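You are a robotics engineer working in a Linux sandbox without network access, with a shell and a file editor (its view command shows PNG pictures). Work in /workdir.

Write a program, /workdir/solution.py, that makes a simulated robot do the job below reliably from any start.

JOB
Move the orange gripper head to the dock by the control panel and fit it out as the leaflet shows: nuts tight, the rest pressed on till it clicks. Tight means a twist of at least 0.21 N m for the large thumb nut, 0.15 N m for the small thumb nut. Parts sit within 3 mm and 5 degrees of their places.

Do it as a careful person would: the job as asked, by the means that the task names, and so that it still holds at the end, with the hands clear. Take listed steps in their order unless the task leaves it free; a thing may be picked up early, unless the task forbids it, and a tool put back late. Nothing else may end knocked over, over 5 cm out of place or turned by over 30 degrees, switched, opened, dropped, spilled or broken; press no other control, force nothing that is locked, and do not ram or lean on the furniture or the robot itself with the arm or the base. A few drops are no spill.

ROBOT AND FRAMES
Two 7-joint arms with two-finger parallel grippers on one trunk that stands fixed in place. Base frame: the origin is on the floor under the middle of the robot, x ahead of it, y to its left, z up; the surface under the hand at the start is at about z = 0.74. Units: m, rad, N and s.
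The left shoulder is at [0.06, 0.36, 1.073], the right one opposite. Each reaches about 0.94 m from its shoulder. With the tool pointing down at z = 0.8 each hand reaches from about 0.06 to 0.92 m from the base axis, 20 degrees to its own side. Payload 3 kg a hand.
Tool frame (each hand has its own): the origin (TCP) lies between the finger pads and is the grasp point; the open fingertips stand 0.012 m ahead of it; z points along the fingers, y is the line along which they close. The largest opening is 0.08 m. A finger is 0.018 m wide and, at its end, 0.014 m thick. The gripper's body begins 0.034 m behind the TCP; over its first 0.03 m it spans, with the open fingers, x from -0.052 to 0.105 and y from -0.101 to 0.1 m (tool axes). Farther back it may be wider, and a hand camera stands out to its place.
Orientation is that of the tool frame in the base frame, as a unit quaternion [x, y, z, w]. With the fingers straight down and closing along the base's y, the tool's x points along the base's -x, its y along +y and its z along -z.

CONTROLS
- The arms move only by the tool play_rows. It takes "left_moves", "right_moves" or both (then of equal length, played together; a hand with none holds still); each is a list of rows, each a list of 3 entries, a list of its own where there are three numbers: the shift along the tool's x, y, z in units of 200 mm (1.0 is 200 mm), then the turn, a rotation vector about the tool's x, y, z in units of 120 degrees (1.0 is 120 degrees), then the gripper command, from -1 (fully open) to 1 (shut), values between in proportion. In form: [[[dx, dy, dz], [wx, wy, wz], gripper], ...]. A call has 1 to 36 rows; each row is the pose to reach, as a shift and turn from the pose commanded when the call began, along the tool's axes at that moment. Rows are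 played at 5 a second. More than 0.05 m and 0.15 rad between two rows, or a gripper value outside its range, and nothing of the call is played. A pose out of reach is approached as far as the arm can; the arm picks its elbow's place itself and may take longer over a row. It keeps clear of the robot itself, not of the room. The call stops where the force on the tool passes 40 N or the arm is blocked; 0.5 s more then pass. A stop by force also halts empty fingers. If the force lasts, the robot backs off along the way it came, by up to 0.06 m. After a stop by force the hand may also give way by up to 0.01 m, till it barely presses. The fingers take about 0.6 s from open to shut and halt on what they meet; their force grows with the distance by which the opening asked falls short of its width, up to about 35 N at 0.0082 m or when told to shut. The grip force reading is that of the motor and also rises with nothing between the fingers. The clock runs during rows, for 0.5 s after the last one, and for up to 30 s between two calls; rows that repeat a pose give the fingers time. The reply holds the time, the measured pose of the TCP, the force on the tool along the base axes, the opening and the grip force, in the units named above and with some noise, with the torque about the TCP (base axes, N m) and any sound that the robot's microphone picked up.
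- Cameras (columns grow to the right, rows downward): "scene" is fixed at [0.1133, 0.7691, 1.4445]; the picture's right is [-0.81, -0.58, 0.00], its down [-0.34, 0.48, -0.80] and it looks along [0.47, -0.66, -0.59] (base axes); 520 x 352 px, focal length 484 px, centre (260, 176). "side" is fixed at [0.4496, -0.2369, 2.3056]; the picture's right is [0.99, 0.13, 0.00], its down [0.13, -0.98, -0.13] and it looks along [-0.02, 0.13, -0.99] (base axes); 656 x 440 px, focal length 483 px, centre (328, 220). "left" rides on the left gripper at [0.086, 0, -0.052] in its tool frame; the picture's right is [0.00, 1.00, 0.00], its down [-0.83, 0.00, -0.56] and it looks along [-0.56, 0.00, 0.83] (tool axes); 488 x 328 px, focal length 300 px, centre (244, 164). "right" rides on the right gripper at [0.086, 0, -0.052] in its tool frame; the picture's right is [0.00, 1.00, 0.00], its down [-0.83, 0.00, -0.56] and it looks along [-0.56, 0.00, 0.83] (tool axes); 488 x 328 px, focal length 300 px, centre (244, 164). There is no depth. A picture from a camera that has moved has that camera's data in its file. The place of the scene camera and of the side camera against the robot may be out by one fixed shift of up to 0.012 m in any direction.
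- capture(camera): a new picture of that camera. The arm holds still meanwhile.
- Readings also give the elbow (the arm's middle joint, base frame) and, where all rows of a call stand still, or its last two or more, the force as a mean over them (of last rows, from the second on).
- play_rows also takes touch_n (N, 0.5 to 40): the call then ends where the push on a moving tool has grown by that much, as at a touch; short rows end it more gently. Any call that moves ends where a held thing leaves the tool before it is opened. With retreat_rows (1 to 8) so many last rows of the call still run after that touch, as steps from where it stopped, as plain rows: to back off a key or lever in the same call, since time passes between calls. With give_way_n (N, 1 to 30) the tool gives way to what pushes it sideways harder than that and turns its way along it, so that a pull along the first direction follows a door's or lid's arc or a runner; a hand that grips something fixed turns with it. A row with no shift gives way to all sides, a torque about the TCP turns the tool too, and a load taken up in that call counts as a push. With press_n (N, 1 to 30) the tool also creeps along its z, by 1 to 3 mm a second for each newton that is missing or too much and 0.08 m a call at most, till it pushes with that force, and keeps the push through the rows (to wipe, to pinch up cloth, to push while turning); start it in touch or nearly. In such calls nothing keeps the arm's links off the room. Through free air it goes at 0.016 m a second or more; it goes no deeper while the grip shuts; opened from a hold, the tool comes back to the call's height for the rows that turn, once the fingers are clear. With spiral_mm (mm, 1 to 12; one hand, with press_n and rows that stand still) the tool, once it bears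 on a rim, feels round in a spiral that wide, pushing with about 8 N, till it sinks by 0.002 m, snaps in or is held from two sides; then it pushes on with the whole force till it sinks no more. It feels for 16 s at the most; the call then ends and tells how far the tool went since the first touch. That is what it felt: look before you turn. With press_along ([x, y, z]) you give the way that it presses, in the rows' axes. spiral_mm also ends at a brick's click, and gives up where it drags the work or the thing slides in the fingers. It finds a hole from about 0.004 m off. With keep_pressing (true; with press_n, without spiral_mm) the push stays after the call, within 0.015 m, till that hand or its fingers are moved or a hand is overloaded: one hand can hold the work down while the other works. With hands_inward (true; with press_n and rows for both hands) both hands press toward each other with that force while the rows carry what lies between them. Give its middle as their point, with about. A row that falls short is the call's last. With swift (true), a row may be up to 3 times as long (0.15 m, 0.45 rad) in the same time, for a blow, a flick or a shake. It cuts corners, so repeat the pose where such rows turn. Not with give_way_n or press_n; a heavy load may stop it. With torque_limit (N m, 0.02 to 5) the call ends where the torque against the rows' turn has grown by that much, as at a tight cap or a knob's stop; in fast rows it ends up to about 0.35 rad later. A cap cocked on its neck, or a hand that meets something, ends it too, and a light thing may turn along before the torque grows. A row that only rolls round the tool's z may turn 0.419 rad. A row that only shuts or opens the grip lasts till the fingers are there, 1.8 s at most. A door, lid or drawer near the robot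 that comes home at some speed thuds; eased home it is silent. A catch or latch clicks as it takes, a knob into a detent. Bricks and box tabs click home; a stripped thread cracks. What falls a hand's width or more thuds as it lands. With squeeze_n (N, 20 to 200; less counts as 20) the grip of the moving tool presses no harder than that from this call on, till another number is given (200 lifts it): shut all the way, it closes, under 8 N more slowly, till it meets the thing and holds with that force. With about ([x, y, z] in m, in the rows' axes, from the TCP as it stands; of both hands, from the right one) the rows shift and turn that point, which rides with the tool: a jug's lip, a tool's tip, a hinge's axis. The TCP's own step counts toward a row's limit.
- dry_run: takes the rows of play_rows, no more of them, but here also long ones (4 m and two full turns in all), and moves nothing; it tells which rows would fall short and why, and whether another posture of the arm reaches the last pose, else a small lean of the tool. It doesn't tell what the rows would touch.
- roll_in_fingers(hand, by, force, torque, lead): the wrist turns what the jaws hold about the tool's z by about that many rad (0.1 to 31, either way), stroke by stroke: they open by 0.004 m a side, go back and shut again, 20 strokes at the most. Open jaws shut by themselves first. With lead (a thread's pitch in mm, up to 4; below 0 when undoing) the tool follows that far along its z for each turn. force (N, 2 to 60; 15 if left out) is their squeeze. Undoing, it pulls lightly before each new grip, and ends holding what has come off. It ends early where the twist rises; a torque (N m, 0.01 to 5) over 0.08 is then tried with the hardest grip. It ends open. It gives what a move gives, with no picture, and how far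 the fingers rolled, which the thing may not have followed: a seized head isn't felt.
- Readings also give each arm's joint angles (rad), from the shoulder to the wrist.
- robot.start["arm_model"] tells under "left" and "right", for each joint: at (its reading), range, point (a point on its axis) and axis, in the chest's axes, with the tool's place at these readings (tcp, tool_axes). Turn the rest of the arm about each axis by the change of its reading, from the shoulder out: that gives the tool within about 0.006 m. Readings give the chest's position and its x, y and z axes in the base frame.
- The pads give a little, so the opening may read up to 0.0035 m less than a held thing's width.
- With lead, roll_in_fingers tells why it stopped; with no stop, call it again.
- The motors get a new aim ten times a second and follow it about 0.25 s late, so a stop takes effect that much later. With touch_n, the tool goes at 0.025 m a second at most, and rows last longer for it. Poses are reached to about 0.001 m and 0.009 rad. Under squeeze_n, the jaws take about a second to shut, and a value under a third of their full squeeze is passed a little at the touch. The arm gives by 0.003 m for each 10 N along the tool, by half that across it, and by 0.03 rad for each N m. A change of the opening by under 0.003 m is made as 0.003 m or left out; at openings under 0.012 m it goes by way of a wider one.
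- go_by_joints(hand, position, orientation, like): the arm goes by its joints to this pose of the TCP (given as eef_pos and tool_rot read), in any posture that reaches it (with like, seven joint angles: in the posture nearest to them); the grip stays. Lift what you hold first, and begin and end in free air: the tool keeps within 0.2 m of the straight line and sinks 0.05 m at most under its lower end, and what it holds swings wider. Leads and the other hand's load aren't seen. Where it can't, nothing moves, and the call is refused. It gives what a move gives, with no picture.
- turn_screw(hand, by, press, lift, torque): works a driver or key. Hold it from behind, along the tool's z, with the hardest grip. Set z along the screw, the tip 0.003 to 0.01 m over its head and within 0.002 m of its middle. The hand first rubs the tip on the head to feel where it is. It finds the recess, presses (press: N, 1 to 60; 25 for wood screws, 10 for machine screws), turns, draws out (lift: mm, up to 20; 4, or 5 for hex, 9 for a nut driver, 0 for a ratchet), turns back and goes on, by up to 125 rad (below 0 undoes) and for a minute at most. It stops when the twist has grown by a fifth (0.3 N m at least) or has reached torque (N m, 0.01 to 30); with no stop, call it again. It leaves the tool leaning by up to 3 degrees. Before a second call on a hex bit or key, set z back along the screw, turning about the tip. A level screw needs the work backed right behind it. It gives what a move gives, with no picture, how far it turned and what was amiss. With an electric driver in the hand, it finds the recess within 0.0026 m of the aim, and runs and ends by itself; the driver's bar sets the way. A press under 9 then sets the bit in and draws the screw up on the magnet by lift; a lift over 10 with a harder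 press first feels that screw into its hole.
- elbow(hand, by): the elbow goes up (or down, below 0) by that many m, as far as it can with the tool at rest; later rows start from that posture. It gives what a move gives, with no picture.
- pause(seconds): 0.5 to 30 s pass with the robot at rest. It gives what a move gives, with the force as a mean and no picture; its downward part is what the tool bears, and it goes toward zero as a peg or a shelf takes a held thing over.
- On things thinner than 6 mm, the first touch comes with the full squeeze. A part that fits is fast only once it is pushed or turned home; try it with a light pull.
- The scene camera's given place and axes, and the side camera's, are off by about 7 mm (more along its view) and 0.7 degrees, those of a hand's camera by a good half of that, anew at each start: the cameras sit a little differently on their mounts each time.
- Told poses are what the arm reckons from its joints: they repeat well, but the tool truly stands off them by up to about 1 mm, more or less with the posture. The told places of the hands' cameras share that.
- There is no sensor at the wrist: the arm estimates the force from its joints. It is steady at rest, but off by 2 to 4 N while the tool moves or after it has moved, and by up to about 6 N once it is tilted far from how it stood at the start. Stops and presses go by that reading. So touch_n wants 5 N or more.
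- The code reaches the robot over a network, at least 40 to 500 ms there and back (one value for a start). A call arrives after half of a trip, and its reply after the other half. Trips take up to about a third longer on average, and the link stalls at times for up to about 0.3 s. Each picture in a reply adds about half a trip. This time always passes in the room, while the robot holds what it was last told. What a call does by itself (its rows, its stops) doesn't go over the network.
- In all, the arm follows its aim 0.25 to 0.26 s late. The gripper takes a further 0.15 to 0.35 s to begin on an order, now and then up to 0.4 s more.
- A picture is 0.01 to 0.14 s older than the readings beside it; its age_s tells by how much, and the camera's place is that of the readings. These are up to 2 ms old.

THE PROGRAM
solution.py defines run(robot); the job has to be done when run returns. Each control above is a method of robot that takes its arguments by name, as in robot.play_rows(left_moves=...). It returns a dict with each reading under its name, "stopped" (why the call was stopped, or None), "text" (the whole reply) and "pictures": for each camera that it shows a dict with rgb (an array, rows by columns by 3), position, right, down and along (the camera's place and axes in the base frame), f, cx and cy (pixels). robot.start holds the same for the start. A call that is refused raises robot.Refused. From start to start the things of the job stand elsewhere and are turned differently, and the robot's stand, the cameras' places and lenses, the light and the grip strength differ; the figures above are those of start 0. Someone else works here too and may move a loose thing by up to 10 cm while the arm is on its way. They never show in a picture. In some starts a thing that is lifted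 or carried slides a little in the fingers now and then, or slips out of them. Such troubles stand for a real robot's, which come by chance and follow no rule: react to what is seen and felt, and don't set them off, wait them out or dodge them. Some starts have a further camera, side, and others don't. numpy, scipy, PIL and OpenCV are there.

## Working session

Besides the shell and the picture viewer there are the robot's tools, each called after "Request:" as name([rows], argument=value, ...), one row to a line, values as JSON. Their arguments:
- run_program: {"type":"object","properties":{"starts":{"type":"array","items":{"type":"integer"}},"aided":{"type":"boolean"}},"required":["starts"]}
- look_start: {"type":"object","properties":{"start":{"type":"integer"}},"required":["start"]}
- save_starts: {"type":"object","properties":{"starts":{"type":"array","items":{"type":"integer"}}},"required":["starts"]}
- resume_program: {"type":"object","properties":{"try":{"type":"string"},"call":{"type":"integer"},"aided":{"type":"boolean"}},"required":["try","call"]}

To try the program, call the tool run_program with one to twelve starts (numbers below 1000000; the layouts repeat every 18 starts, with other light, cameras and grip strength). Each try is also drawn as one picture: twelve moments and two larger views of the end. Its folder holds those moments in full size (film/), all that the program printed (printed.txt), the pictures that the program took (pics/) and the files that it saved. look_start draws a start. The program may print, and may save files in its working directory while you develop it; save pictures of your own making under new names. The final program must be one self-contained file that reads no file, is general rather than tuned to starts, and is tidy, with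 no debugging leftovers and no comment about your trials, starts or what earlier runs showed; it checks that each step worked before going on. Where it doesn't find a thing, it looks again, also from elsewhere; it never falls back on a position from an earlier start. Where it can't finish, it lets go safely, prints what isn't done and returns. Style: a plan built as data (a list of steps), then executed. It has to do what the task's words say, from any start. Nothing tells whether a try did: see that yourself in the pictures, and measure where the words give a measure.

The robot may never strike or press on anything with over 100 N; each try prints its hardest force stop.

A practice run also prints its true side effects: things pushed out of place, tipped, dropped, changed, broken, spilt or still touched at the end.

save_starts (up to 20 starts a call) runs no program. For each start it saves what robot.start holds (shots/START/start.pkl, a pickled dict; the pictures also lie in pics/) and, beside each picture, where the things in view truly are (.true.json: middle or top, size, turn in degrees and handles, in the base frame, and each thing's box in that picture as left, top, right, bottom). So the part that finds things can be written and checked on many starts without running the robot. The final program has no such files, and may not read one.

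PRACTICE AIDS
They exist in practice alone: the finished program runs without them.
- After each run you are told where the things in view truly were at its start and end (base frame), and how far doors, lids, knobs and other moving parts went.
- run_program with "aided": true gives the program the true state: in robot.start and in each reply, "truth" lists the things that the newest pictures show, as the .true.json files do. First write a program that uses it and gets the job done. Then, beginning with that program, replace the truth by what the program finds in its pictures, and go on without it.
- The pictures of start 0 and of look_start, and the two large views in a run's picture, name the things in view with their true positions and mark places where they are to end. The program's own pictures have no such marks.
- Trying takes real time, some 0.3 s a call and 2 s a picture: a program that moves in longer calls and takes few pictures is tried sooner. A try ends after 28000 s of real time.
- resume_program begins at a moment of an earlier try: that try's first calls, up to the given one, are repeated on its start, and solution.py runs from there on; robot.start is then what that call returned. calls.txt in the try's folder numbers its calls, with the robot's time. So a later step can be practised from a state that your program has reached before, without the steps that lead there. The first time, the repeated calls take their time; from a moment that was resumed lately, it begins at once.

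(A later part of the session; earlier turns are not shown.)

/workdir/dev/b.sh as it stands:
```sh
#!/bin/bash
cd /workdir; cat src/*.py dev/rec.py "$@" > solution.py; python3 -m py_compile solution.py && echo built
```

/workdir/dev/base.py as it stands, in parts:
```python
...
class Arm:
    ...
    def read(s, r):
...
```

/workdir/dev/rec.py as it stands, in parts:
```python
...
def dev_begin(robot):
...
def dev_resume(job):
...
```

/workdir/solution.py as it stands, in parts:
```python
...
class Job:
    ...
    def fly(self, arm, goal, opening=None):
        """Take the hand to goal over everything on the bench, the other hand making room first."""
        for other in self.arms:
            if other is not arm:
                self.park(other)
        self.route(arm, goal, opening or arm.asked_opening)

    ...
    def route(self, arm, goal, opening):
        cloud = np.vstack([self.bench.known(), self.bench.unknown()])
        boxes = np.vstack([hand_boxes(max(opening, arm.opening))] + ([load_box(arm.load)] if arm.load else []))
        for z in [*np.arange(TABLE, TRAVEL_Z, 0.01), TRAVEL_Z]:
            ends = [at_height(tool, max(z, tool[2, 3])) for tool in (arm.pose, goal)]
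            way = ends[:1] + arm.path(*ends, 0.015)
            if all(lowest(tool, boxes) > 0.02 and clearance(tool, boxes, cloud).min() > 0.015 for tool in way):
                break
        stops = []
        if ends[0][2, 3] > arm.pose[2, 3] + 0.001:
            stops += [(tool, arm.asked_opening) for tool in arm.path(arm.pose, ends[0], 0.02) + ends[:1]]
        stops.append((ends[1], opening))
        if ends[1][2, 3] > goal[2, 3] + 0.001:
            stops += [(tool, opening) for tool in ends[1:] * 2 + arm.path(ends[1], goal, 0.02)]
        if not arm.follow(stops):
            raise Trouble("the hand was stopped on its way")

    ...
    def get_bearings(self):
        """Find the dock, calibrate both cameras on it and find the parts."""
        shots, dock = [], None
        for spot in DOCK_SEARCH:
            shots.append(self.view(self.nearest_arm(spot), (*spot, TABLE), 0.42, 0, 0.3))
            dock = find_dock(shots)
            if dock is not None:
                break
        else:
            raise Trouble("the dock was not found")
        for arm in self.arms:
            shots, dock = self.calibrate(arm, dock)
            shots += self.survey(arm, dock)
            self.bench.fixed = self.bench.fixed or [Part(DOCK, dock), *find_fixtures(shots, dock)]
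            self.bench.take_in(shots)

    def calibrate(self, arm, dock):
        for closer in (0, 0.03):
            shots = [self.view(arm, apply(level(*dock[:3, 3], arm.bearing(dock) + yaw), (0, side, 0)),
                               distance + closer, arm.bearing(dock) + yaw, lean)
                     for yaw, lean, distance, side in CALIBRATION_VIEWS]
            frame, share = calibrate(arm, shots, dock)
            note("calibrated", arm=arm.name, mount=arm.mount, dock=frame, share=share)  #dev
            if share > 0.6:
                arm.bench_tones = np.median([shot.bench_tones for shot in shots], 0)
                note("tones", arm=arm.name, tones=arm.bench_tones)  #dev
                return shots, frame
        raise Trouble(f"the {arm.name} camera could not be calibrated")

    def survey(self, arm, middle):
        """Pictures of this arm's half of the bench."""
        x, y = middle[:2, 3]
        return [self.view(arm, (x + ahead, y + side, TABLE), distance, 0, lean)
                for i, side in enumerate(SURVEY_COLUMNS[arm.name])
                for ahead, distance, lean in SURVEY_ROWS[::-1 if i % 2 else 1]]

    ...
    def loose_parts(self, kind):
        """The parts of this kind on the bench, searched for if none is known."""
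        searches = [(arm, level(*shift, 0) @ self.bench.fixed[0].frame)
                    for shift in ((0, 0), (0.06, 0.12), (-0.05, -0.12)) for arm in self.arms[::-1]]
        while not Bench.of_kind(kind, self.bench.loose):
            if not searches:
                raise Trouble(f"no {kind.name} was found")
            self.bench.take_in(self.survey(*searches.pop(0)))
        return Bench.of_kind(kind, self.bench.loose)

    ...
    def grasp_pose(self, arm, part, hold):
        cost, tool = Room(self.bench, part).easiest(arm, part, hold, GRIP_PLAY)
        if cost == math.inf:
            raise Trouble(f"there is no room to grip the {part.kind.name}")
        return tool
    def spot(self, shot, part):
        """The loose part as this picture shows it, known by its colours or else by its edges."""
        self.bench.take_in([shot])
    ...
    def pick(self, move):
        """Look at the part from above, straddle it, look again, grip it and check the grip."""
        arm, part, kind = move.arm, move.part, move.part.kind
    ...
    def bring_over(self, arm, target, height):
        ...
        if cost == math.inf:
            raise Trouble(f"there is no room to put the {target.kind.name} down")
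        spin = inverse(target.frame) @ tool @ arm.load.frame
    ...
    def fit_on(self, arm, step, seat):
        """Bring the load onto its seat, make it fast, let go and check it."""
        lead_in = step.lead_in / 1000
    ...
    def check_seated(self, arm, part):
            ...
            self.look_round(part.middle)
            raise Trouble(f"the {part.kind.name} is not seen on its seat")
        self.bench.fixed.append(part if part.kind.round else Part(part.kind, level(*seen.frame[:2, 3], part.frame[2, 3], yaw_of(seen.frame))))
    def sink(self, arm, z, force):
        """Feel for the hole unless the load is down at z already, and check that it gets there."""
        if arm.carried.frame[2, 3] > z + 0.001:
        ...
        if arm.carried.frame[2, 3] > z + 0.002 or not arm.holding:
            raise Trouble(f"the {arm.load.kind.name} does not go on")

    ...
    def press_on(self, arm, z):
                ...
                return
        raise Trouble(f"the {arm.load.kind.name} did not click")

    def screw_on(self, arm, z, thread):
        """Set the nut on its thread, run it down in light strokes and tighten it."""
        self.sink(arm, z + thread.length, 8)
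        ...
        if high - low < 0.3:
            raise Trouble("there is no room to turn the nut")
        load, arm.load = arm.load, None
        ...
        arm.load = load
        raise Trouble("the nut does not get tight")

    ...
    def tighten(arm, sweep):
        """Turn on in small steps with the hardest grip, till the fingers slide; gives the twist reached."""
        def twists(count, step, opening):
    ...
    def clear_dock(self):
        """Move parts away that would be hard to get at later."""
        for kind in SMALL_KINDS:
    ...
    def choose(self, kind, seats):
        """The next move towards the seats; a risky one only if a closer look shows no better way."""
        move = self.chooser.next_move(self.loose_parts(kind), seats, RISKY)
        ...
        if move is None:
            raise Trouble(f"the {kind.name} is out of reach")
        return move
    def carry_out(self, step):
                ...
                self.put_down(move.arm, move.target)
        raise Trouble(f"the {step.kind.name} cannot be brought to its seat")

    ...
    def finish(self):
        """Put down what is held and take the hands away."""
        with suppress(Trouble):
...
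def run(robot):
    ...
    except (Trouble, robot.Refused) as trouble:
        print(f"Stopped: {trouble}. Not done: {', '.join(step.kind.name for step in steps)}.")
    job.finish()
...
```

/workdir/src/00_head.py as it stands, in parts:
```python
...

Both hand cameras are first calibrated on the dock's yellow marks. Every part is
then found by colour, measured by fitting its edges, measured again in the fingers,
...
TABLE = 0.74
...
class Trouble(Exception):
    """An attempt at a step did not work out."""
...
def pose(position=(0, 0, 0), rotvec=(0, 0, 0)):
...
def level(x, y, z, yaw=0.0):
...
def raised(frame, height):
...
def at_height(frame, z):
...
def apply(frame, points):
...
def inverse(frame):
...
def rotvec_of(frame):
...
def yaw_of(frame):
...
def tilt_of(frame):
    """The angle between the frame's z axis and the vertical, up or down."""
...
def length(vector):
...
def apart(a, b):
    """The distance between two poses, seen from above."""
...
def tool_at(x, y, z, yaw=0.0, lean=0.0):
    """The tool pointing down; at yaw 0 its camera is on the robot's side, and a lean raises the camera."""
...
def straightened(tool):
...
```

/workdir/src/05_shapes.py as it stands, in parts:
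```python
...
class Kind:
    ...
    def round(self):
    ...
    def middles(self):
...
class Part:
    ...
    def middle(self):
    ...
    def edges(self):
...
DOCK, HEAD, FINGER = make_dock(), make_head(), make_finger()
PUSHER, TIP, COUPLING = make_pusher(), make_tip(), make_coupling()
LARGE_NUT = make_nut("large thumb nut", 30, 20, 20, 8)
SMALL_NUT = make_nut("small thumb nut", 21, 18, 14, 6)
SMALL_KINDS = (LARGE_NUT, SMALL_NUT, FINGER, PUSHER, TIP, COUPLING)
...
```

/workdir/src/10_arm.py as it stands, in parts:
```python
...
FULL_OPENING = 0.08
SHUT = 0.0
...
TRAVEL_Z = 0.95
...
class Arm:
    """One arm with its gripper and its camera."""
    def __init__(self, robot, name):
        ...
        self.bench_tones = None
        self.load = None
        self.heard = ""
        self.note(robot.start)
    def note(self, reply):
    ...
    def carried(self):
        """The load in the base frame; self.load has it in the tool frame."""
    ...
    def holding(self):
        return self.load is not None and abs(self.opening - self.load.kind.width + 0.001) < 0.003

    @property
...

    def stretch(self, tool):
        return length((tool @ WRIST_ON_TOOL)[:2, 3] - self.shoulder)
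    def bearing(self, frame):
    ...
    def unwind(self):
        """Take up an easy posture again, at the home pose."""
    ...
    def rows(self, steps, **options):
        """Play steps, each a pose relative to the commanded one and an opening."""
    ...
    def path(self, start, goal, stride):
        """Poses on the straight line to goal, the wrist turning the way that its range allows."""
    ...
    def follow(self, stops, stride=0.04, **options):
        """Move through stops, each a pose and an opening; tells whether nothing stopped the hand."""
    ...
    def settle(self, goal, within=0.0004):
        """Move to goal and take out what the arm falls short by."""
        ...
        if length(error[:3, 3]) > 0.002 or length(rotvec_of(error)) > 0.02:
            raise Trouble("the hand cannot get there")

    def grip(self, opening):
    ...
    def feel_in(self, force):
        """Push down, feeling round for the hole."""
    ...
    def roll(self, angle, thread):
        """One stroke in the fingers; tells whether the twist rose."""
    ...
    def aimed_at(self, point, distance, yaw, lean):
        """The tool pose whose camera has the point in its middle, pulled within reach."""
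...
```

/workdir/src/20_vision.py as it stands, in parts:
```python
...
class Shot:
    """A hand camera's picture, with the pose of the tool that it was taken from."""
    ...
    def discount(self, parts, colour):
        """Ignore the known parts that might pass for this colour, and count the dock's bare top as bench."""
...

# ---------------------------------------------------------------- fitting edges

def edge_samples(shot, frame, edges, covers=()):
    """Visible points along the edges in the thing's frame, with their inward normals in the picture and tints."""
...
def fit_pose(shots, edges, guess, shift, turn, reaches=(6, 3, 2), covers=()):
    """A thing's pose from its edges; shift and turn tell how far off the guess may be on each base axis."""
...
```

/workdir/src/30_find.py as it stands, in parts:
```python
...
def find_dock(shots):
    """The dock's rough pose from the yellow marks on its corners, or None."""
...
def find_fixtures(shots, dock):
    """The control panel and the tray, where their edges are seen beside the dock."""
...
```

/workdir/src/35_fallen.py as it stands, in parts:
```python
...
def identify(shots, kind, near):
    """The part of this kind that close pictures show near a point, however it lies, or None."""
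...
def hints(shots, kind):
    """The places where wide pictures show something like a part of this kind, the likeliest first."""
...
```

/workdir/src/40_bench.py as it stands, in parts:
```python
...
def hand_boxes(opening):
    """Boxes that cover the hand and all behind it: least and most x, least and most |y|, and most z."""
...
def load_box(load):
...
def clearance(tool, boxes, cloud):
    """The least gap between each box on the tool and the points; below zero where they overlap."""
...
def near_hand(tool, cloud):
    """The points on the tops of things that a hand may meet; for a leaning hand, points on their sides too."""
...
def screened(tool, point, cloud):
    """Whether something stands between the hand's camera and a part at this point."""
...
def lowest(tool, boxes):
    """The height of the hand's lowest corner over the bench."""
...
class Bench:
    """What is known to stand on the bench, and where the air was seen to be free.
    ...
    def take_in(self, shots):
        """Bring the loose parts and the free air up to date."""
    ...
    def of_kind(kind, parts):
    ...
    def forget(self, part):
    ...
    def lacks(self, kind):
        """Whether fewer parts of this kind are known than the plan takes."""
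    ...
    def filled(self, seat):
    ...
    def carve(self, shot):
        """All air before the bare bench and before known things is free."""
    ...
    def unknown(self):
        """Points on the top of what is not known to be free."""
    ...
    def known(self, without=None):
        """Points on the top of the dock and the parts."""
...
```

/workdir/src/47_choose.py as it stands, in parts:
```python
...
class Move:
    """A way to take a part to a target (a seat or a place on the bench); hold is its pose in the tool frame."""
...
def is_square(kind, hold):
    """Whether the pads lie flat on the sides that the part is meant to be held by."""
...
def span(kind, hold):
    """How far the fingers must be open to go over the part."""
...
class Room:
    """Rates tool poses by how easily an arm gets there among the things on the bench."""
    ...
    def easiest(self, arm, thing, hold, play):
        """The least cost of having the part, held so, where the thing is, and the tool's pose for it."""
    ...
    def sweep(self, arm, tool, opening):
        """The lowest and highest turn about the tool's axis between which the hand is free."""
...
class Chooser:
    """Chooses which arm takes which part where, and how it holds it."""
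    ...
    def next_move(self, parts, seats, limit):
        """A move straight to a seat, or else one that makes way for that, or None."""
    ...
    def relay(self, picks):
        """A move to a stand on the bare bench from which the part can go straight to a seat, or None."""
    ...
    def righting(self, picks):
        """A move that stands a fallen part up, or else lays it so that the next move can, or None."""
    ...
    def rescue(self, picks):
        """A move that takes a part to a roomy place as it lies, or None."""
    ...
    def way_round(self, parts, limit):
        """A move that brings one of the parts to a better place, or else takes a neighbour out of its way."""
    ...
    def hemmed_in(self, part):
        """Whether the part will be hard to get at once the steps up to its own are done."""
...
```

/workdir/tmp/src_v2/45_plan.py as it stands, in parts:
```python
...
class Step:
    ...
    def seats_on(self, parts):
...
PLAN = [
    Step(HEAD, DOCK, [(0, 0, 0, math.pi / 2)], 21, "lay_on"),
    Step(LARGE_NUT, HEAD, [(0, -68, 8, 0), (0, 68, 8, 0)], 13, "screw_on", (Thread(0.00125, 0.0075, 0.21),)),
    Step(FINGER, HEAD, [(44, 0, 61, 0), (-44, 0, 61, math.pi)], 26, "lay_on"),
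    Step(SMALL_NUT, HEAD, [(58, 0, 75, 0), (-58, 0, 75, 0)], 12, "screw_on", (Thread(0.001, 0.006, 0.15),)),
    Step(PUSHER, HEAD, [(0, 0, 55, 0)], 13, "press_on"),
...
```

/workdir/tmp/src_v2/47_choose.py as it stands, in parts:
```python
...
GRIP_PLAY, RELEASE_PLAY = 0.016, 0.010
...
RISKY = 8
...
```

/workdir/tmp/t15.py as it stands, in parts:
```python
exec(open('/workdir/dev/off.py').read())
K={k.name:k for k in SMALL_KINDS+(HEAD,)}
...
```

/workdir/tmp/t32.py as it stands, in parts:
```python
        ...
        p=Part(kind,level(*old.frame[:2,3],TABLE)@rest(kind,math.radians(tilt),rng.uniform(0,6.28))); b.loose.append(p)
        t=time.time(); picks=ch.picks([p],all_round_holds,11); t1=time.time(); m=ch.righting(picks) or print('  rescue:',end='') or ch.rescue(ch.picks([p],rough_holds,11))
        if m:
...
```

```bash
cd /workdir; python3 - <<'E'
def sub(f,a,b,n=1):
    s=open(f).read(); assert s.count(a)>=1,(f,a); assert n!=1 or s.count(a)==1,(f,a,s.count(a)); open(f,'w').write(s.replace(a,b))
f='src/10_arm.py'
sub(f,'''        return self.load is not None and abs(self.opening - self.load.kind.width + 0.001) < 0.003
''','''        return self.load is not None and abs(self.opening - self.load_width) < 0.003
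''')
sub(f,'''        self.load = None
''','''        self.load, self.load_width = None, 0.0
''')
E
cat > src/50_job.py <<'E'


# ---------------------------------------------------------------- the job

HOVER = 0.09
DOCK_SEARCH = [(0.58, 0.05), (0.7, 0.2), (0.45, 0.2), (0.45, -0.1), (0.7, -0.15), (0.55, 0.45), (0.55, -0.4)]
# Yaw from the arm's bearing, lean, distance, and aim to the side.
CALIBRATION_VIEWS = [(0, 0.6, 0.3, 0), (0, 0.6, 0.3, 0.11), (1.2, 0.3, 0.3, 0), (1.2, 0, 0.34, 0), (0, 0, 0.32, 0),
                     (-1.2, 0, 0.34, 0), (-1.2, 0.45, 0.3, 0)]
# Aim ahead of the dock, distance and lean; then the aims to the side for each arm.
SURVEY_ROWS = [(-0.1, 0.38, 0.5), (0.18, 0.42, 0.15)]
SURVEY_COLUMNS = {"left": (0.08, 0.36), "right": (-0.2, -0.47)}
TRIES, MOVES = 10, 16


class Job:
    def __init__(self, robot):
        self.arms = [Arm(robot, "left"), Arm(robot, "right")]
        self.bench = Bench()
        self.chooser = Chooser(self.bench, self.arms)

    # ------------------------------------------------------------ moving about

    def fly(self, arm, goal, opening=None):
        """Take the hand to goal over everything on the bench, the other hand making room first."""
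        for other in self.arms:
            if other is not arm or (arm.contorted and not arm.load):
                self.park(other)
        self.route(arm, goal, opening or arm.asked_opening)

    def park(self, arm):
        if apart(arm.pose, arm.home) > 0.02:
            self.route(arm, arm.home, arm.asked_opening)
        if arm.contorted and not arm.load:
            note("unwind", joints=np.array(arm.joints))  #dev
            arm.unwind()

    def route(self, arm, goal, opening):
        """Go up as far as needed, across with the tool straight unless it is high, and down."""
        cloud = np.vstack([self.bench.known(), self.bench.unknown()])
        boxes = np.vstack([hand_boxes(max(opening, arm.opening))] + ([load_box(arm.load)] if arm.load else []))
        for z in [*np.arange(TABLE, TRAVEL_Z, 0.01), TRAVEL_Z]:
            first, last = (at_height(tool, max(z, tool[2, 3])) for tool in (arm.pose, goal))
            across = [straightened(tool) if tool[2, 3] < TRAVEL_Z + 0.001 and tilt_of(tool) > 0.2 else tool
                      for tool in (first, last)] + [last]
            way = (tool for a, b in zip([first] + across, across) for tool in arm.path(a, b, 0.015))
            if all(lowest(tool, boxes) > 0.02 and clearance(tool, boxes, near_hand(tool, cloud)).min() > 0.015
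                   for tool in way):
                break
        up = arm.path(arm.pose, first, 0.02) + [first] if first[2, 3] > arm.pose[2, 3] + 0.001 else []
        down = [last] * 2 + arm.path(last, goal, 0.02) if last[2, 3] > goal[2, 3] + 0.001 else []
        across = [b for a, b in zip([first] + across, across) if b is not a]
        if not arm.follow([(tool, arm.asked_opening) for tool in up] + [(tool, opening) for tool in across + down]):
            raise Trouble("the hand was stopped on its way")

    def view(self, arm, tool):
        self.fly(arm, tool, FULL_OPENING)
        return arm.look()

    # ------------------------------------------------------------ looking about

    def nearest_arm(self, point):
        return min(self.arms, key=lambda arm: abs(length(np.asarray(point)[:2] - arm.shoulder) - 0.45))

    def get_bearings(self):
        """Find the dock, calibrate both cameras on it and find the parts."""
        shots, dock = [], None
        for spot in DOCK_SEARCH:
            arm = self.nearest_arm(spot)
            shots.append(self.view(arm, arm.aimed_at((*spot, TABLE), 0.42, 0, 0.3)))
            dock = find_dock(shots)
            if dock is not None:
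                break
        else:
            raise Trouble("the dock was not found")
        for arm in self.arms:
            shots, dock = self.calibrate(arm, dock)
            shots += self.survey(arm, dock)
            self.bench.fixed = self.bench.fixed or [Part(DOCK, dock), *find_fixtures(shots, dock)]
            self.bench.take_in(shots)

    def calibrate(self, arm, dock):
        for farther in (0, 0.03):
            shots = []
            for yaw, lean, distance, side in CALIBRATION_VIEWS:
                yaw += arm.bearing(dock)
                aim = apply(level(*dock[:3, 3], yaw), (0, side, 0))
                shots.append(self.view(arm, arm.aimed_at(aim, distance + farther, yaw, lean)))
            frame, share = calibrate(arm, shots, dock)
            note("calibrated", arm=arm.name, mount=arm.mount, dock=frame, share=share)  #dev
            if share > 0.6:
                arm.bench_tones = np.median([shot.bench_tones for shot in shots], 0)
                note("tones", arm=arm.name, tones=arm.bench_tones)  #dev
                return shots, frame
        raise Trouble(f"the {arm.name} camera could not be calibrated")

    def survey(self, arm, middle):
        """Pictures of this arm's half of the bench."""
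        x, y = middle[:2, 3]
        return [self.view(arm, arm.aimed_at((x + ahead, y + side, TABLE), distance, 0, lean))
                for i, side in enumerate(SURVEY_COLUMNS[arm.name])
                for ahead, distance, lean in SURVEY_ROWS[::-1 if i % 2 else 1]]

    def views_round(self, point):
        """Wide pictures of a place from three sides."""
        arm = self.nearest_arm(point)
        return [self.view(arm, arm.aimed_at((*point[:2], TABLE), 0.38, arm.bearing(pose(point)) + yaw, lean))
                for yaw, lean in ((0.9, 0.1), (0, 0.45), (-0.9, 0.1))]

    def close_views(self, point):
        """Pictures of a place from all round, each from as near as there is room."""
        arm, room = self.nearest_arm(point), Room(self.bench)
        shots = []
        for wrist in (-2.25, -0.75, 0.75, 2.25):
            yaw = arm.bearing(pose(point)) + wrist - arm.side * math.pi / 4
            tools = [arm.aimed_at(point, distance, yaw + turn, lean) for distance in (0.19, 0.24, 0.3, 0.38)
                     for lean in (0, 0.3) for turn in (0, -0.35, 0.35)]
            costs = [room.cost(arm, raised(tool, -0.015), FULL_OPENING, point) + 0.04 * i for i, tool in enumerate(tools)]
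            if min(costs) < RISKY:
                shots.append(self.view(arm, tools[np.argmin(costs)]))
        return shots

    def wide_views(self, near):
        """Sets of pictures that range ever farther from a point."""
        yield self.views_round(near)
        for shift in ((0, 0), (0.06, 0.12), (-0.05, -0.12)):
            for arm in sorted(self.arms, key=lambda arm: arm is not self.nearest_arm(near)):
                yield self.survey(arm, level(*shift, 0) @ self.bench.fixed[0].frame)

    def discounted(self, shots, kind):
        for shot in shots:
            self.bench.carve(shot)
            shot.discount(self.bench.fixed + self.bench.loose, kind.colours[0])
        return shots

    def examine(self, kind, point):
        """Look closely for a part that may lie in any way near a point; tells whether it was found."""
        if kind is HEAD:
            self.bench.take_in(self.views_round(point))
            return bool(Bench.of_kind(HEAD, self.bench.loose))
        for _ in range(2):
            part = identify(self.discounted(self.close_views(point), kind), kind, point)
            note("examined", kind=kind.name, near=point, seen=part and part.frame, up=part and part.frame[2, 2], score=part and part.score, state=self)  #dev
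            if part is None:
                return False
            if length(part.middle - point) < 0.05:
                break
            point = part.middle
        self.bench.loose.append(part)
        return True

    def locate(self, kind, near):
        """Find a missing part: close to where it should be, or else wherever wider views hint at it."""
        tried = [np.r_[near[:2], TABLE + 0.015]]
        if self.examine(kind, tried[0]):
            return
        for shots in self.wide_views(near):
            for spot in hints(self.discounted(shots, kind), kind)[:5]:
                if min(length(spot - other) for other in tried) > 0.04:
                    tried.append(spot)
                    if self.examine(kind, spot):
                        return
        raise Trouble(f"no {kind.name} was found")

    def loose_parts(self, kind):
        """The parts of this kind on the bench, after looking for all that have gone astray."""
        while self.bench.astray:
            part = self.bench.astray.pop()
            if self.bench.lacks(part.kind):
                self.locate(part.kind, part.middle)
        if not Bench.of_kind(kind, self.bench.loose):
            self.locate(kind, self.bench.fixed[0].middle)
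        return Bench.of_kind(kind, self.bench.loose)

    @staticmethod
    def refit(shots, part, shift, turn, hidden_by=()):
        """The part where its edges are in the pictures, with the share of them found as its score."""
        covers = [piece for other in hidden_by if other is not part for piece in other.pieces
                  if other.middle[2] > part.middle[2]]
        return Part(part.kind, *fit_pose(shots, part.edges, part.frame, shift, turn, (8, 4, 2, 2), covers))

    def track(self, shot, part, shift):
        """The resting part, shifted and turned along the bench to where the picture has it."""
        tilt = 0.02 if part.kind is HEAD else FIXED
        yaw = FIXED if part.kind.round and tilt_of(part.frame) < 0.12 else 0.05
        return self.refit([shot], part, (shift, shift, tilt / 10), (tilt, tilt, yaw))

    # ------------------------------------------------------------ taking up and putting down

    def lose(self, part, why):
        """Give the part up for lost, to be looked for afresh."""
        self.bench.forget(part)
        self.bench.astray.append(part)
        raise Trouble(f"the {part.kind.name} {why}")

    def spot(self, shot, part):
        """The loose part as this picture shows it, known by its colours or else by its edges."""
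        self.bench.take_in([shot])
        seen = [other for other in Bench.of_kind(part.kind, self.bench.loose)
                if other is not part and apart(other.frame, part.frame) < 0.012]
        note("hover", kind=part.kind.name, was=part.frame, seen=[(p.frame, p.score) for p in seen])  #dev
        if seen:
            return seen[0]
        found = self.track(shot, part, 0.004)
        note("tracked", kind=part.kind.name, seen=found.frame, share=found.score)  #dev
        if found.score < 0.45:
            self.lose(part, "is not where it was")
        self.bench.forget(part)
        self.bench.loose.append(found)
        return found

    def grasp_pose(self, arm, part, hold):
        cost, tool = Room(self.bench, part).easiest(arm, part, hold, GRIP_PLAY)
        if cost == math.inf:
            raise Trouble(f"there is no room to grip the {part.kind.name}")
        return tool

    def pick(self, move):
        """Look at the part from above, straddle it, look again, grip it and check the grip."""
        arm, part, kind = move.arm, move.part, move.part.kind
        back = level(0, 0, -HOVER)
        self.fly(arm, self.grasp_pose(arm, part, move.hold) @ back, min(FULL_OPENING, span(kind, move.hold) + GRIP_PLAY))
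        part = self.spot(arm.look(), part)
        tool = self.grasp_pose(arm, part, move.hold)
        if length(rotvec_of(inverse(arm.pose) @ tool)) > 0.1:
            self.fly(arm, tool @ back)
        arm.move(tool @ back)
        if arm.is_at(tool @ back, 0.005):
            arm.move(tool, 0.005, touch_n=7)
        if not arm.is_at(tool, 0.003):
            self.bench.bumps.append(tool)
            arm.move(tool @ back, 0.02)
            self.lose(part, "could not be got at")
        close = self.track(arm.look(), part, 0.003)
        note("close", kind=kind.name, was=part.frame, seen=close.frame, share=close.score)  #dev
        if close.score < 0.4 or length(close.middle - part.middle) > 0.005:
            arm.move(tool @ back, 0.02)
            self.lose(part, "is not between the fingers")
        arm.settle(close.frame @ inverse(part.frame) @ tool)
        held = inverse(arm.pose) @ close.frame
        held[1, 3] -= apply(held, kind.middles[0])[1]
        arm.grip(SHUT)
        note("gripped", kind=kind.name, held=held, opening=arm.opening)  #dev
        if arm.opening < 0.008 or (is_square(kind, move.hold) and abs(arm.opening + 0.001 - kind.width) > 0.003):
            arm.grip(min(FULL_OPENING, span(kind, move.hold) + GRIP_PLAY))
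            arm.move(tool @ back, 0.02)
            self.lose(part, "was not gripped well")
        self.bench.forget(part)
        arm.load, arm.load_width = Part(kind, held), arm.opening

    @staticmethod
    def let_go(arm, play, rise):
        part, width = arm.carried, span(arm.load.kind, arm.load.frame)
        arm.load = None
        arm.grip(min(FULL_OPENING, width + play))
        arm.move(arm.pose @ level(0, 0, -rise), 0.02)
        return part

    def measure_load(self, arm, shot):
        """Bring the load's place in the fingers up to date, as it may have slid down; tells whether it was seen."""
        load = arm.carried
        turn = (0.01, 0.01, FIXED) if load.kind.round else (0.03, 0.03, 0.02)
        fits = [self.refit([shot], Part(load.kind, raised(load.frame, -slide)), (0.0007, 0.0007, 0.003), turn)
                for slide in (0, 0.004, 0.008)]
        seen = max(fits, key=lambda fit: fit.score - 10 * length(fit.middle - load.middle))
        note("in hand", kind=load.kind.name, change=seen.middle - load.middle, share=seen.score, held=arm.load.frame, seen=seen.frame)  #dev
        if not arm.holding:
            raise Trouble(f"the {load.kind.name} has left the fingers")
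        if seen.score > 0.4:
            arm.load = Part(load.kind, inverse(arm.pose) @ seen.frame)
        return seen.score > 0.4

    def bring_over(self, arm, target, height):
        """Carry the load over the target, so high that the camera sees it; gives the spin chosen for it."""
        room = Room(self.bench)
        cost, tool = room.easiest(arm, target, arm.load.frame, RELEASE_PLAY)
        if cost == math.inf:
            raise Trouble(f"there is no room to put the {target.kind.name} down")
        over = raised(tool, height)
        while screened(over, apply(over, arm.load.frame[:3, 3]), room.known):
            over = raised(over, 0.01)
        self.fly(arm, over)
        return inverse(target.frame) @ tool @ arm.load.frame

    def put_down(self, arm, target):
        """Set the load on the bench; unless it then stands as planned, it has to be looked at."""
        spin = self.bring_over(arm, target, 0.045)
        seen = self.measure_load(arm, arm.look())
        tool = target.frame @ spin @ inverse(arm.load.frame)
        arm.move(raised(tool, 0.04))
        if not arm.is_at(raised(tool, 0.04), 0.005):
            self.bench.bumps.append(tool)
            raise Trouble("the hand cannot get there")
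        arm.move(raised(tool, -0.0005), 0.005, touch_n=6)
        note("put", kind=target.kind.name, tool=tool, at=arm.pose, joints=np.array(arm.joints))  #dev
        sure = seen and arm.holding and target.standing and tilt_of(tool) < 0.75 and arm.is_at(tool, 0.002)
        part = self.let_go(arm, GRIP_PLAY, 0.07)
        if sure:
            self.bench.loose.append(Part(part.kind, level(*part.middle[:2], TABLE, yaw_of(target.frame))))
        else:
            self.bench.astray.append(part)

    # ------------------------------------------------------------ fitting parts

    def fit_on(self, arm, step, seat):
        """Bring the load onto its seat, make it fast, let go and check it."""
        lead_in = step.lead_in / 1000
        spin = self.bring_over(arm, seat, lead_in + 0.008)
        shot = arm.look()
        if not self.measure_load(arm, shot):
            raise Trouble(f"the {step.kind.name} does not sit in the fingers as it should")
        if seat.base.kind is not DOCK:
            turn = (0.002, 0.002, 0.03 if seat.base.kind is FINGER else 0.005)
            base = self.refit([shot], seat.base, (0.001, 0.001, 0.0003), turn, self.bench.fixed + [arm.carried])
            note("base", kind=base.kind.name, was=seat.base.frame, seen=base.frame, share=base.score)  #dev
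            if base.score > 0.5:
                seat = replace(seat, base=base)
        tool = seat.frame @ spin @ inverse(arm.load.frame)
        arm.settle(raised(tool, lead_in + 0.003))
        arm.heard = ""
        arm.move(raised(tool, -0.001), 0.004, touch_n=7)
        note("lowered", kind=step.kind.name, tool=tool, at=arm.pose, seat=seat.frame)  #dev
        getattr(self, step.means)(arm, seat.frame[2, 3], *step.settings)
        self.let_go(arm, RELEASE_PLAY, 0.1 if step.kind is HEAD else 0.06)
        self.check_seated(arm, Part(step.kind, seat.frame))

    def check_seated(self, arm, part):
        """See the part on its seat, from above or else from all round, and count it as fixed."""
        turn = (0.005, 0.005, FIXED if part.kind.round else 0.04)
        for look in (lambda: [arm.look()], lambda: self.close_views(part.middle)):
            seen = self.refit(look(), part, (0.002, 0.002, 0.0005), turn, self.bench.fixed)
            note("seated", kind=part.kind.name, was=part.frame, seen=seen.frame, share=seen.score)  #dev
            if seen.score > 0.35 and length(seen.middle - part.middle) < 0.003:
                frame = level(*seen.frame[:2, 3], part.frame[2, 3], yaw_of(seen.frame))
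                self.bench.fixed.append(part if part.kind.round else Part(part.kind, frame))
                return
        self.lose(part, "is not seen on its seat")

    def sink(self, arm, z, force):
        """Feel for the hole unless the load is down at z already, and check that it gets there."""
        if arm.holding and arm.carried.frame[2, 3] > z + 0.001:
            arm.feel_in(force)
            note("pressed", z=z, at=arm.carried.frame, heard=arm.heard)  #dev
        if arm.carried.frame[2, 3] > z + 0.002:
            self.measure_load(arm, arm.look())
        if arm.carried.frame[2, 3] > z + 0.002 or not arm.holding:
            raise Trouble(f"the {arm.load.kind.name} does not go on")

    def lay_on(self, arm, z):
        self.sink(arm, z, 12)

    def press_on(self, arm, z):
        """Feel for the pin and press till the click."""
        for push, force in ((arm.feel_in, 26), (arm.press, 30), (arm.feel_in, 30)):
            if arm.holding:
                push(force)
                note("pressed", z=z, at=arm.carried.frame, heard=arm.heard)  #dev
            if arm.holding and "snap" in arm.heard:
                return
        raise Trouble(f"the {arm.load.kind.name} did not click")

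    def screw_on(self, arm, z, thread):
        """Set the nut on its thread, run it down in light strokes and tighten it."""
        self.sink(arm, z + thread.length, 8)
        width = arm.load.kind.width
        wide = width + 0.009
        seated = tool_at(*arm.carried.middle[:2], z + arm.load.kind.grip_point[2], yaw_of(arm.pose))
        low, high = Room(self.bench).sweep(arm, seated, wide)
        note("sweep", low=low, high=high)  #dev
        if high - low < 0.3:
            raise Trouble("there is no room to turn the nut")
        arm.grip(wide)
        arm.move(raised(seated, thread.length) @ level(0, 0, 0, high))
        rise = thread.pitch * (high - low) / (2 * math.pi)
        turns = np.linspace(0, low - high, math.ceil((high - low) / 0.41) + 1)
        stroke = [(level(0, 0, 0, turn), wide) for turn in (*turns, turns[-1])]
        stroke += [(level(0, 0, rise * (1 - turn / turns[-1]), turn), width - 0.0045) for turn in turns[::-1]]
        for _ in range(int((thread.length - 0.0005) / rise)):
            if arm.rows(stroke)["stopped"]:
                break
        note("stroked", at=arm.pose, seated=seated)  #dev
        begin = seated @ level(0, 0, 0, low)
        for count in range(math.ceil(thread.length / rise)):
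            arm.grip(wide)
            arm.move(begin)
            rose = arm.roll(high - low, thread)
            note("rolled", rose=rose, at=arm.pose)  #dev
            if rose or count * (high - low) > 5:
                arm.grip(wide)
                arm.move(begin)
                if self.tighten(arm, high - low) > thread.torque:
                    return
        raise Trouble("the nut does not get tight")

    @staticmethod
    def tighten(arm, sweep):
        """Turn on in small steps with the hardest grip, till the fingers slide; gives the twist reached."""
        def twists(count, step, opening):
            return [arm.rows([(level(0, 0, 0, step), opening)])[arm.name + "_torque"][2] for _ in range(count)]

        idle = twists(6, 0.03, arm.asked_opening)
        arm.grip(SHUT)
        readings = twists(min(12, int((sweep - 0.18) / 0.045)), 0.045, SHUT)
        note("twists", idle=np.array(idle), readings=np.array(readings))  #dev
        return np.convolve(readings, np.ones(4) / 4, "valid").max() - np.mean(idle[3:])

    # ------------------------------------------------------------ carrying out the plan

    def clear_dock(self):
        """Move parts away that would be hard to get at later."""
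        for kind in SMALL_KINDS:
            for part in self.loose_parts(kind):
                move = (part in self.bench.loose and self.chooser.hemmed_in(part)
                        and self.chooser.way_round([part], RISKY))
                if move:
                    note("relay", kind=move.part.kind.name, arm=move.arm.name, cost=move.cost, to=move.target.frame, state=self)  #dev
                    self.pick(move)
                    self.put_down(move.arm, move.target)

    def choose(self, kind, seats):
        """The next move towards the seats; a risky one only if a closer look shows no better way."""
        move = self.chooser.next_move(self.loose_parts(kind), seats, RISKY)
        if move is None:
            note("doubt", kind=kind.name)  #dev
            self.bench.take_in(self.views_round(self.loose_parts(kind)[0].middle))
            parts = self.loose_parts(kind)
            move = self.chooser.next_move(parts, seats, RISKY) or self.chooser.next_move(parts, seats, math.inf)
        if move is None:
            raise Trouble(f"the {kind.name} is out of reach")
        return move

    def carry_out(self, step):
        for _ in range(MOVES):
            seats = [seat for seat in step.seats_on(self.bench.fixed) if not self.bench.filled(seat)]
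            if not seats:
                return
            move = self.choose(step.kind, seats)
            note("move" if move.target in seats else "relay", kind=move.part.kind.name, arm=move.arm.name, cost=move.cost, at=move.part.frame, to=move.target.frame, state=self)  #dev
            self.pick(move)
            if move.target in seats:
                self.fit_on(move.arm, step, move.target)
            else:
                self.put_down(move.arm, move.target)
        raise Trouble(f"the {step.kind.name} cannot be brought to its seat")

    def free_hands(self):
        """After trouble, put down what is still held and note what has been dropped."""
        for arm in self.arms:
            if arm.load and arm.holding:
                arm.move(raised(arm.pose, 0.035), 0.01)
            if arm.load and arm.holding:
                held = [Move(0, arm, arm.carried, arm.load.frame)]
                move = self.chooser.relay(held) or self.chooser.righting(held) or self.chooser.rescue(held)
                if move is None:
                    raise Trouble(f"there is no place for the {arm.load.kind.name}")
                self.put_down(arm, move.target)
            elif arm.load:
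                self.bench.astray.append(arm.carried)
                arm.load = None
                arm.move(raised(arm.pose, 0.035), 0.01)

    def persist(self, action, *arguments):
        for _ in range(TRIES):
            try:
                self.free_hands()
                return action(*arguments)
            except Trouble as trouble:
                note("trouble", what=str(trouble))  #dev
                last = trouble
        raise last

    def finish(self):
        """Put down what is held and take the hands away."""
        with suppress(Trouble):
            self.free_hands()
        for arm in self.arms:
            with suppress(Trouble):
                self.park(arm)


def run(robot):
    robot = dev_begin(robot)  #dev
    job = Job(robot)
    steps = list(PLAN)
    try:
        if not dev_resume(job):  #dev
            job.persist(job.get_bearings)  #dedent
            job.persist(job.clear_dock)  #dedent
        while steps:
            job.persist(job.carry_out, steps[0])
            steps.pop(0)
    except (Trouble, robot.Refused) as trouble:
        print(f"Stopped: {trouble}. Not done: {', '.join(step.kind.name for step in steps)}.")
    job.finish()
    note("end")  #dev
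E
python3 - <<'E'
def sub(f,a,b,n=1):
    s=open(f).read(); assert s.count(a)>=1,(f,a); assert n!=1 or s.count(a)==1,(f,a,s.count(a)); open(f,'w').write(s.replace(a,b))
sub('/workdir/src/10_arm.py','''    def stretch(self, tool):''','''    def is_at(self, tool, within):
        error = inverse(tool) @ self.pose
        return length(error[:3, 3]) < within and length(rotvec_of(error)) < 0.05

    def stretch(self, tool):''')
sub('/workdir/src/20_vision.py','''def edge_samples(''','''# The spread of a value that a fit is not to change.
FIXED = 1e-4


def edge_samples(''')
sub('/workdir/src/20_vision.py','''fitting edges

# The''','''fitting edges

# The''')
import re
s=open('/workdir/src/30_find.py').read().replace('1e-4','FIXED'); open('/workdir/src/30_find.py','w').write(s)
E
cat runs/01[3-6]*/notes.txt | grep "^    " | sed 's/.*| *//' | sort | uniq -c; grep -h "pressed" runs/014*/notes.txt | cut -c1-150 | head -30
```

```text
    315 
     83 snap
      1 thud
64 t=103 pressed: tool=[530.1 -60.7 809.1 y90.1 t0.4] at=[531.0 -60.6 809.7 y89.4 t0.2] heard=
85 t=132 pressed: tool=[462.4 -58.9 787.5 y-1.1 t0.1] at=[464.5 -59.7 794.7 y-1.3 t0.4] heard=
196 t=416 pressed: tool=[599.6 -59.9 787.2 y179.5 t0.2] at=[596.5 -59.8 794.2 y179.4 t0.4] heard=
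356 t=773 pressed: tool=[531.3 -2.6 854.2 y89.3 t0.3] at=[531.3 0.7 859.7 y89.0 t0.3] heard=
419 t=940 pressed: tool=[529.9 -118.1 854.7 y74.1 t0.3] at=[531.0 -116.5 860.0 y74.0 t0.6] heard=
484 t=1114 pressed again: tool=[530.3 -58.7 851.8 y-90.4 t0.1] at=[530.4 -59.5 851.3 y-90.5 t0.7] heard=snap
503 t=1145 pressed: tool=[561.0 -88.1 865.2 y134.1 t0.2] at=[560.0 -86.6 864.3 y133.8 t0.2] heard=snap
519 t=1171 pressed: tool=[560.3 -33.0 864.3 y44.6 t0.3] at=[562.0 -32.0 863.6 y44.3 t0.6] heard=snap
536 t=1198 pressed: tool=[499.9 -87.6 864.8 y44.5 t0.1] at=[501.2 -86.2 863.7 y44.4 t0.3] heard=snap
554 t=1225 pressed: tool=[501.3 -32.7 864.3 y134.9 t0.3] at=[500.3 -32.1 863.2 y134.8 t0.3] heard=snap
84 t=117 pressed: tool=[511.2 39.5 786.1 y0.1 t0.3] at=[512.5 40.2 793.9 y-0.1 t0.2] heard=
448 t=1019 pressed: tool=[580.2 39.7 850.6 y-90.1 t0.2] at=[580.4 38.6 851.6 y-90.4 t0.7] heard=snap
466 t=1059 pressed: tool=[610.0 67.2 863.7 y45.6 t0.1] at=[611.7 68.6 863.2 y45.7 t0.5] heard=snap
483 t=1096 pressed: tool=[609.9 12.0 863.9 y-0.1 t0.2] at=[613.0 12.0 864.0 y0.2 t0.7] heard=snap
504 t=1129 pressed: tool=[551.1 67.4 864.0 y135.4 t0.5] at=[550.2 67.3 863.9 y135.2 t0.2] heard=snap
522 t=1157 pressed: tool=[550.1 10.8 864.4 y75.2 t0.1] at=[550.8 13.1 863.4 y75.3 t0.3] heard=snap
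540 t=1183 pressed: tool=[580.8 -52.6 818.7 y89.8 t0.5] at=[580.8 -52.6 818.8 y89.7 t0.6] heard=snap
572 t=1239 pressed: tool=[580.2 131.9 818.8 y-89.9 t0.1] at=[579.9 131.8 818.6 y-90.2 t0.3] heard=snap
79 t=141 pressed: tool=[678.8 139.1 808.1 y-90.0 t0.1] at=[680.2 141.0 808.1 y-90.8 t0.2] heard=
346 t=872 pressed: tool=[680.3 91.0 836.0 y89.1 t1.0] at=[679.5 90.8 835.9 y88.7 t0.3] heard=
511 t=1246 pressed: tool=[681.7 199.8 854.3 y-90.7 t0.3] at=[681.0 199.0 859.8 y-90.6 t0.3] heard=
574 t=1434 pressed: tool=[680.4 142.9 850.2 y-90.8 t0.1] at=[680.4 141.9 850.5 y-91.3 t0.9] heard=snap
592 t=1470 pressed: tool=[649.0 113.5 863.9 y-1.8 t0.3] at=[649.4 114.3 863.3 y-2.1 t1.3] heard=snap
613 t=1506 pressed: tool=[651.3 167.6 863.8 y179.7 t0.4] at=[650.2 167.5 863.0 y179.7 t0.9] heard=snap
650 t=1578 pressed: tool=[709.6 113.7 863.9 y-91.6 t0.1] at=[709.6 113.1 863.3 y-92.0 t1.5] heard=snap
484 t=1175 pressed: tool=[580.6 -59.8 851.3 y-90.1 t0.1] at=[580.5 -60.3 851.3 y-90.3 t0.5] heard=snap
503 t=1210 pressed: tool=[610.2 -34.2 863.3 y45.6 t0.4] at=[610.6 -34.2 864.2 y45.5 t0.3] heard=snap
520 t=1238 pressed: tool=[551.2 -34.2 863.8 y105.8 t0.4] at=[551.3 -34.3 863.9 y106.3 t0.4] heard=snap
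538 t=1268 pressed: tool=[550.5 -87.3 863.8 y45.2 t0.1] at=[550.2 -87.2 864.2 y45.0 t0.5] heard=snap
557 t=1300 pressed: tool=[610.1 -87.6 863.5 y104.6 t0.2] at=[610.1 -86.6 863.4 y104.3 t0.6] heard=snap
```

```bash
cd /workdir; cat > dev/drops.py <<'E'

def _truth(robot, kind, near):
    return [(t['centre'], t.get('tilt'), t.get('yaw')) for t in (_LAST[0] or []) if t['name'] == kind.name and length(np.array(t['centre'][:2]) - near[:2]) < 0.12]
_LAST = [None]
_look = Arm.look
def _l(self):
    r = self.robot.capture(camera=self.name); _LAST[0] = r.get('truth'); return Shot(r["pictures"][self.name], self)
Arm.look = _l
def run(robot):
    robot = dev_begin(robot); job = Job(robot)
    rng = np.random.default_rng(int(robot.start['pictures']['scene']['rgb'].sum()))
    if not dev_resume(job):
        job.persist(job.get_bearings); job.persist(job.clear_dock); job.persist(job.carry_out, PLAN[0])
    def dropit(kind, on_dock):
        picks = job.chooser.picks([p for p in job.loose_parts(kind) if p.upright], plain_holds, RISKY)
        if not picks: return
        m = picks[0]; job.pick(m); arm = m.arm
        x, y = arm.pose[:2, 3]; z = 0.83
        if on_dock:
            d = job.bench.fixed[0].frame
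            x, y, _ = apply(d, (-0.085 if kind is FINGER else -0.06, 0.055 * arm.side, 0)); z = 0.82
        room = Room(job.bench)
        for i in range(300):
            tool = tool_at(x, y, z + i * 0.0003, rng.uniform(-3.14, 3.14), rng.uniform(0.6, 1.0) * (0.3 if on_dock else 1))
            if room.cost(arm, tool, 0.06, tool[:3, 3]) < 5: break
        else: tool = tool_at(x, y, 0.9, yaw_of(arm.pose))
        job.fly(arm, tool); job.bench.astray.append(arm.carried); arm.load = None; arm.grip(0.06); arm.grip(0.06)
        note("dropped", kind=kind.name, tool=tool)
    def fixit(kind):
        for _ in range(6):
            parts = job.loose_parts(kind); p = job.bench.loose[-1]
            note("FOUND", kind=kind.name, middle=p.middle, tilt=math.degrees(math.acos(np.clip(p.frame[2, 2], -1, 1))), truth=_truth(robot, kind, p.middle))
            print(kind.name[:14], p.middle.round(3), round(math.degrees(math.acos(np.clip(p.frame[2, 2], -1, 1)))), [(t[0], t[1]) for t in _truth(robot, kind, p.middle) if length(t[0] - p.middle) < 0.03])
            odd = [p for p in parts if not p.standing]
            if not odd: return
            c = job.chooser
            m = c.relay(c.picks(odd, leaning_holds, RISKY)) if odd[0].upright else c.next_move(odd, [], RISKY) or c.next_move(odd, [], math.inf)
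            if m is None: raise Trouble("no move")
            note("relay", kind=m.part.kind.name, arm=m.arm.name, cost=m.cost, at=m.part.frame, to=m.target.frame, state=job)
            job.pick(m); job.put_down(m.arm, m.target)
    global TRIES; TRIES = 3
    for kind, on_dock in DROPS:
        try: job.persist(dropit, kind, on_dock); job.persist(fixit, kind)
        except Trouble as t: note("trouble", what="GAVE UP " + str(t)); job.bench.astray.clear()
    job.finish(); note("end")
DROPS = [(SMALL_NUT, 0), (TIP, 0), (FINGER, 0), (LARGE_NUT, 0), (COUPLING, 0), (PUSHER, 0), (SMALL_NUT, 1), (FINGER, 1)]
E
dev/b.sh dev/drops.py; sed -i 's/all_round_holds,11/all_round_holds,11/' tmp/t32.py; python3 tmp/t15.py 18 21 25 24
```

```text
built
0 16s h:r n:r n:r f:r [relay finger r1.3 lean0.00->[ 0.41 -0.21]] f:l n:r n:r p:r t:r t:r t:r t:r c:r DOUBT [relay coupling r32.3 lean0.35->[ 0.39 -0.23]] c:l
3 25s [clear coupling r3.3 lean0.18->[ 0.51 -0.07]] h:l n:l n:r f:r f:r n:r n:r p:l t:r t:r t:r t:l c:l c:r
7 26s [clear nut r4.6 lean0.47->[0.53 0.01]] [clear pusher l0.6 lean0.00->[0.51 0.15]] NOCLEAR black finger tip h:l0+10 n:l n:l0+17 [relay finger r0.1 lean0.00->[ 0.53 -0.13]] f:l [relay finger r4.1 lean0.35->[ 0.53 -0.13]] f:l n:l n:l p:l t:l t:l [relay tip r0.4 lean0.00->[ 0.53 -0.13]] t:l DOUBT [relay tip l26.6 lean0.50->[0.53 0.01]] t:l c:r DOUBT [relay coupling r30.5 lean0.70->[ 0.53 -0.13]] c:l
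6 16s [clear finger r0.1 lean0.00->[ 0.45 -0.09]] h:l n:l n:r f:r f:r n:r n:l p:l t:l t:r t:r t:r c:l c:r
```

```bash
cd /workdir; (FREE=1 python3 tmp/t15.py 18 25 > tmp/o1.txt 2>&1 &) ; sed 's#/workdir/src/#/workdir/tmp/src_v2/#' dev/off.py > tmp/off2.py; sed 's#dev/off.py#tmp/off2.py#' tmp/t15.py > tmp/t15b.py; python3 tmp/t15b.py 18 25; sleep 8; cat tmp/o1.txt
```

```text
0 8s h:r n:r n:r f:r [relay finger r1.2 lean0.00->[ 0.41 -0.21]] f:l n:r n:r p:r t:r t:r t:r t:r c:r DOUBT [relay coupling r32.0 lean0.35->[ 0.39 -0.23]] c:l
7 9s [clear pusher l0.5 lean0.00->[0.53 0.01]] [clear nut l3.3 lean0.18->[0.51 0.15]] h:l0+10 n:l n:l0+16 [relay finger r0.1 lean0.00->[ 0.53 -0.13]] f:l [relay finger r1.6 lean0.18->[ 0.53 -0.13]] f:l n:l n:l p:l t:l t:l [relay tip r0.3 lean0.00->[ 0.53 -0.13]] t:l DOUBT [relay tip l18.9 lean0.50->[0.53 0.03]] t:l c:r [relay coupling r3.0 lean0.47->[ 0.53 -0.13]] c:l
0 14s h:r n:r n:r f:r [relay finger r1.3 lean0.00->[ 0.41 -0.21]] f:l n:r n:r p:r t:r t:r t:r t:r c:r [relay coupling r4.6 lean0.47->[ 0.39 -0.23]] c:l
```

```bash
cd /workdir; sleep 15; cat tmp/o1.txt
```

```text
0 14s h:r n:r n:r f:r [relay finger r1.3 lean0.00->[ 0.41 -0.21]] f:l n:r n:r p:r t:r t:r t:r t:r c:r [relay coupling r4.6 lean0.47->[ 0.39 -0.23]] c:l
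7 20s [clear pusher l0.6 lean0.00->[0.53 0.01]] h:l n:l n:l f:r [relay finger r1.3 lean0.00->[ 0.53 -0.13]] f:l n:l [relay nut l2.6 lean0.25->[ 0.53 -0.13]] n:l p:l t:l t:l t:r [relay tip l5.7 lean0.50->[0.53 0.01]] t:l c:r [relay coupling r2.5 lean0.18->[ 0.53 -0.13]] c:l
```

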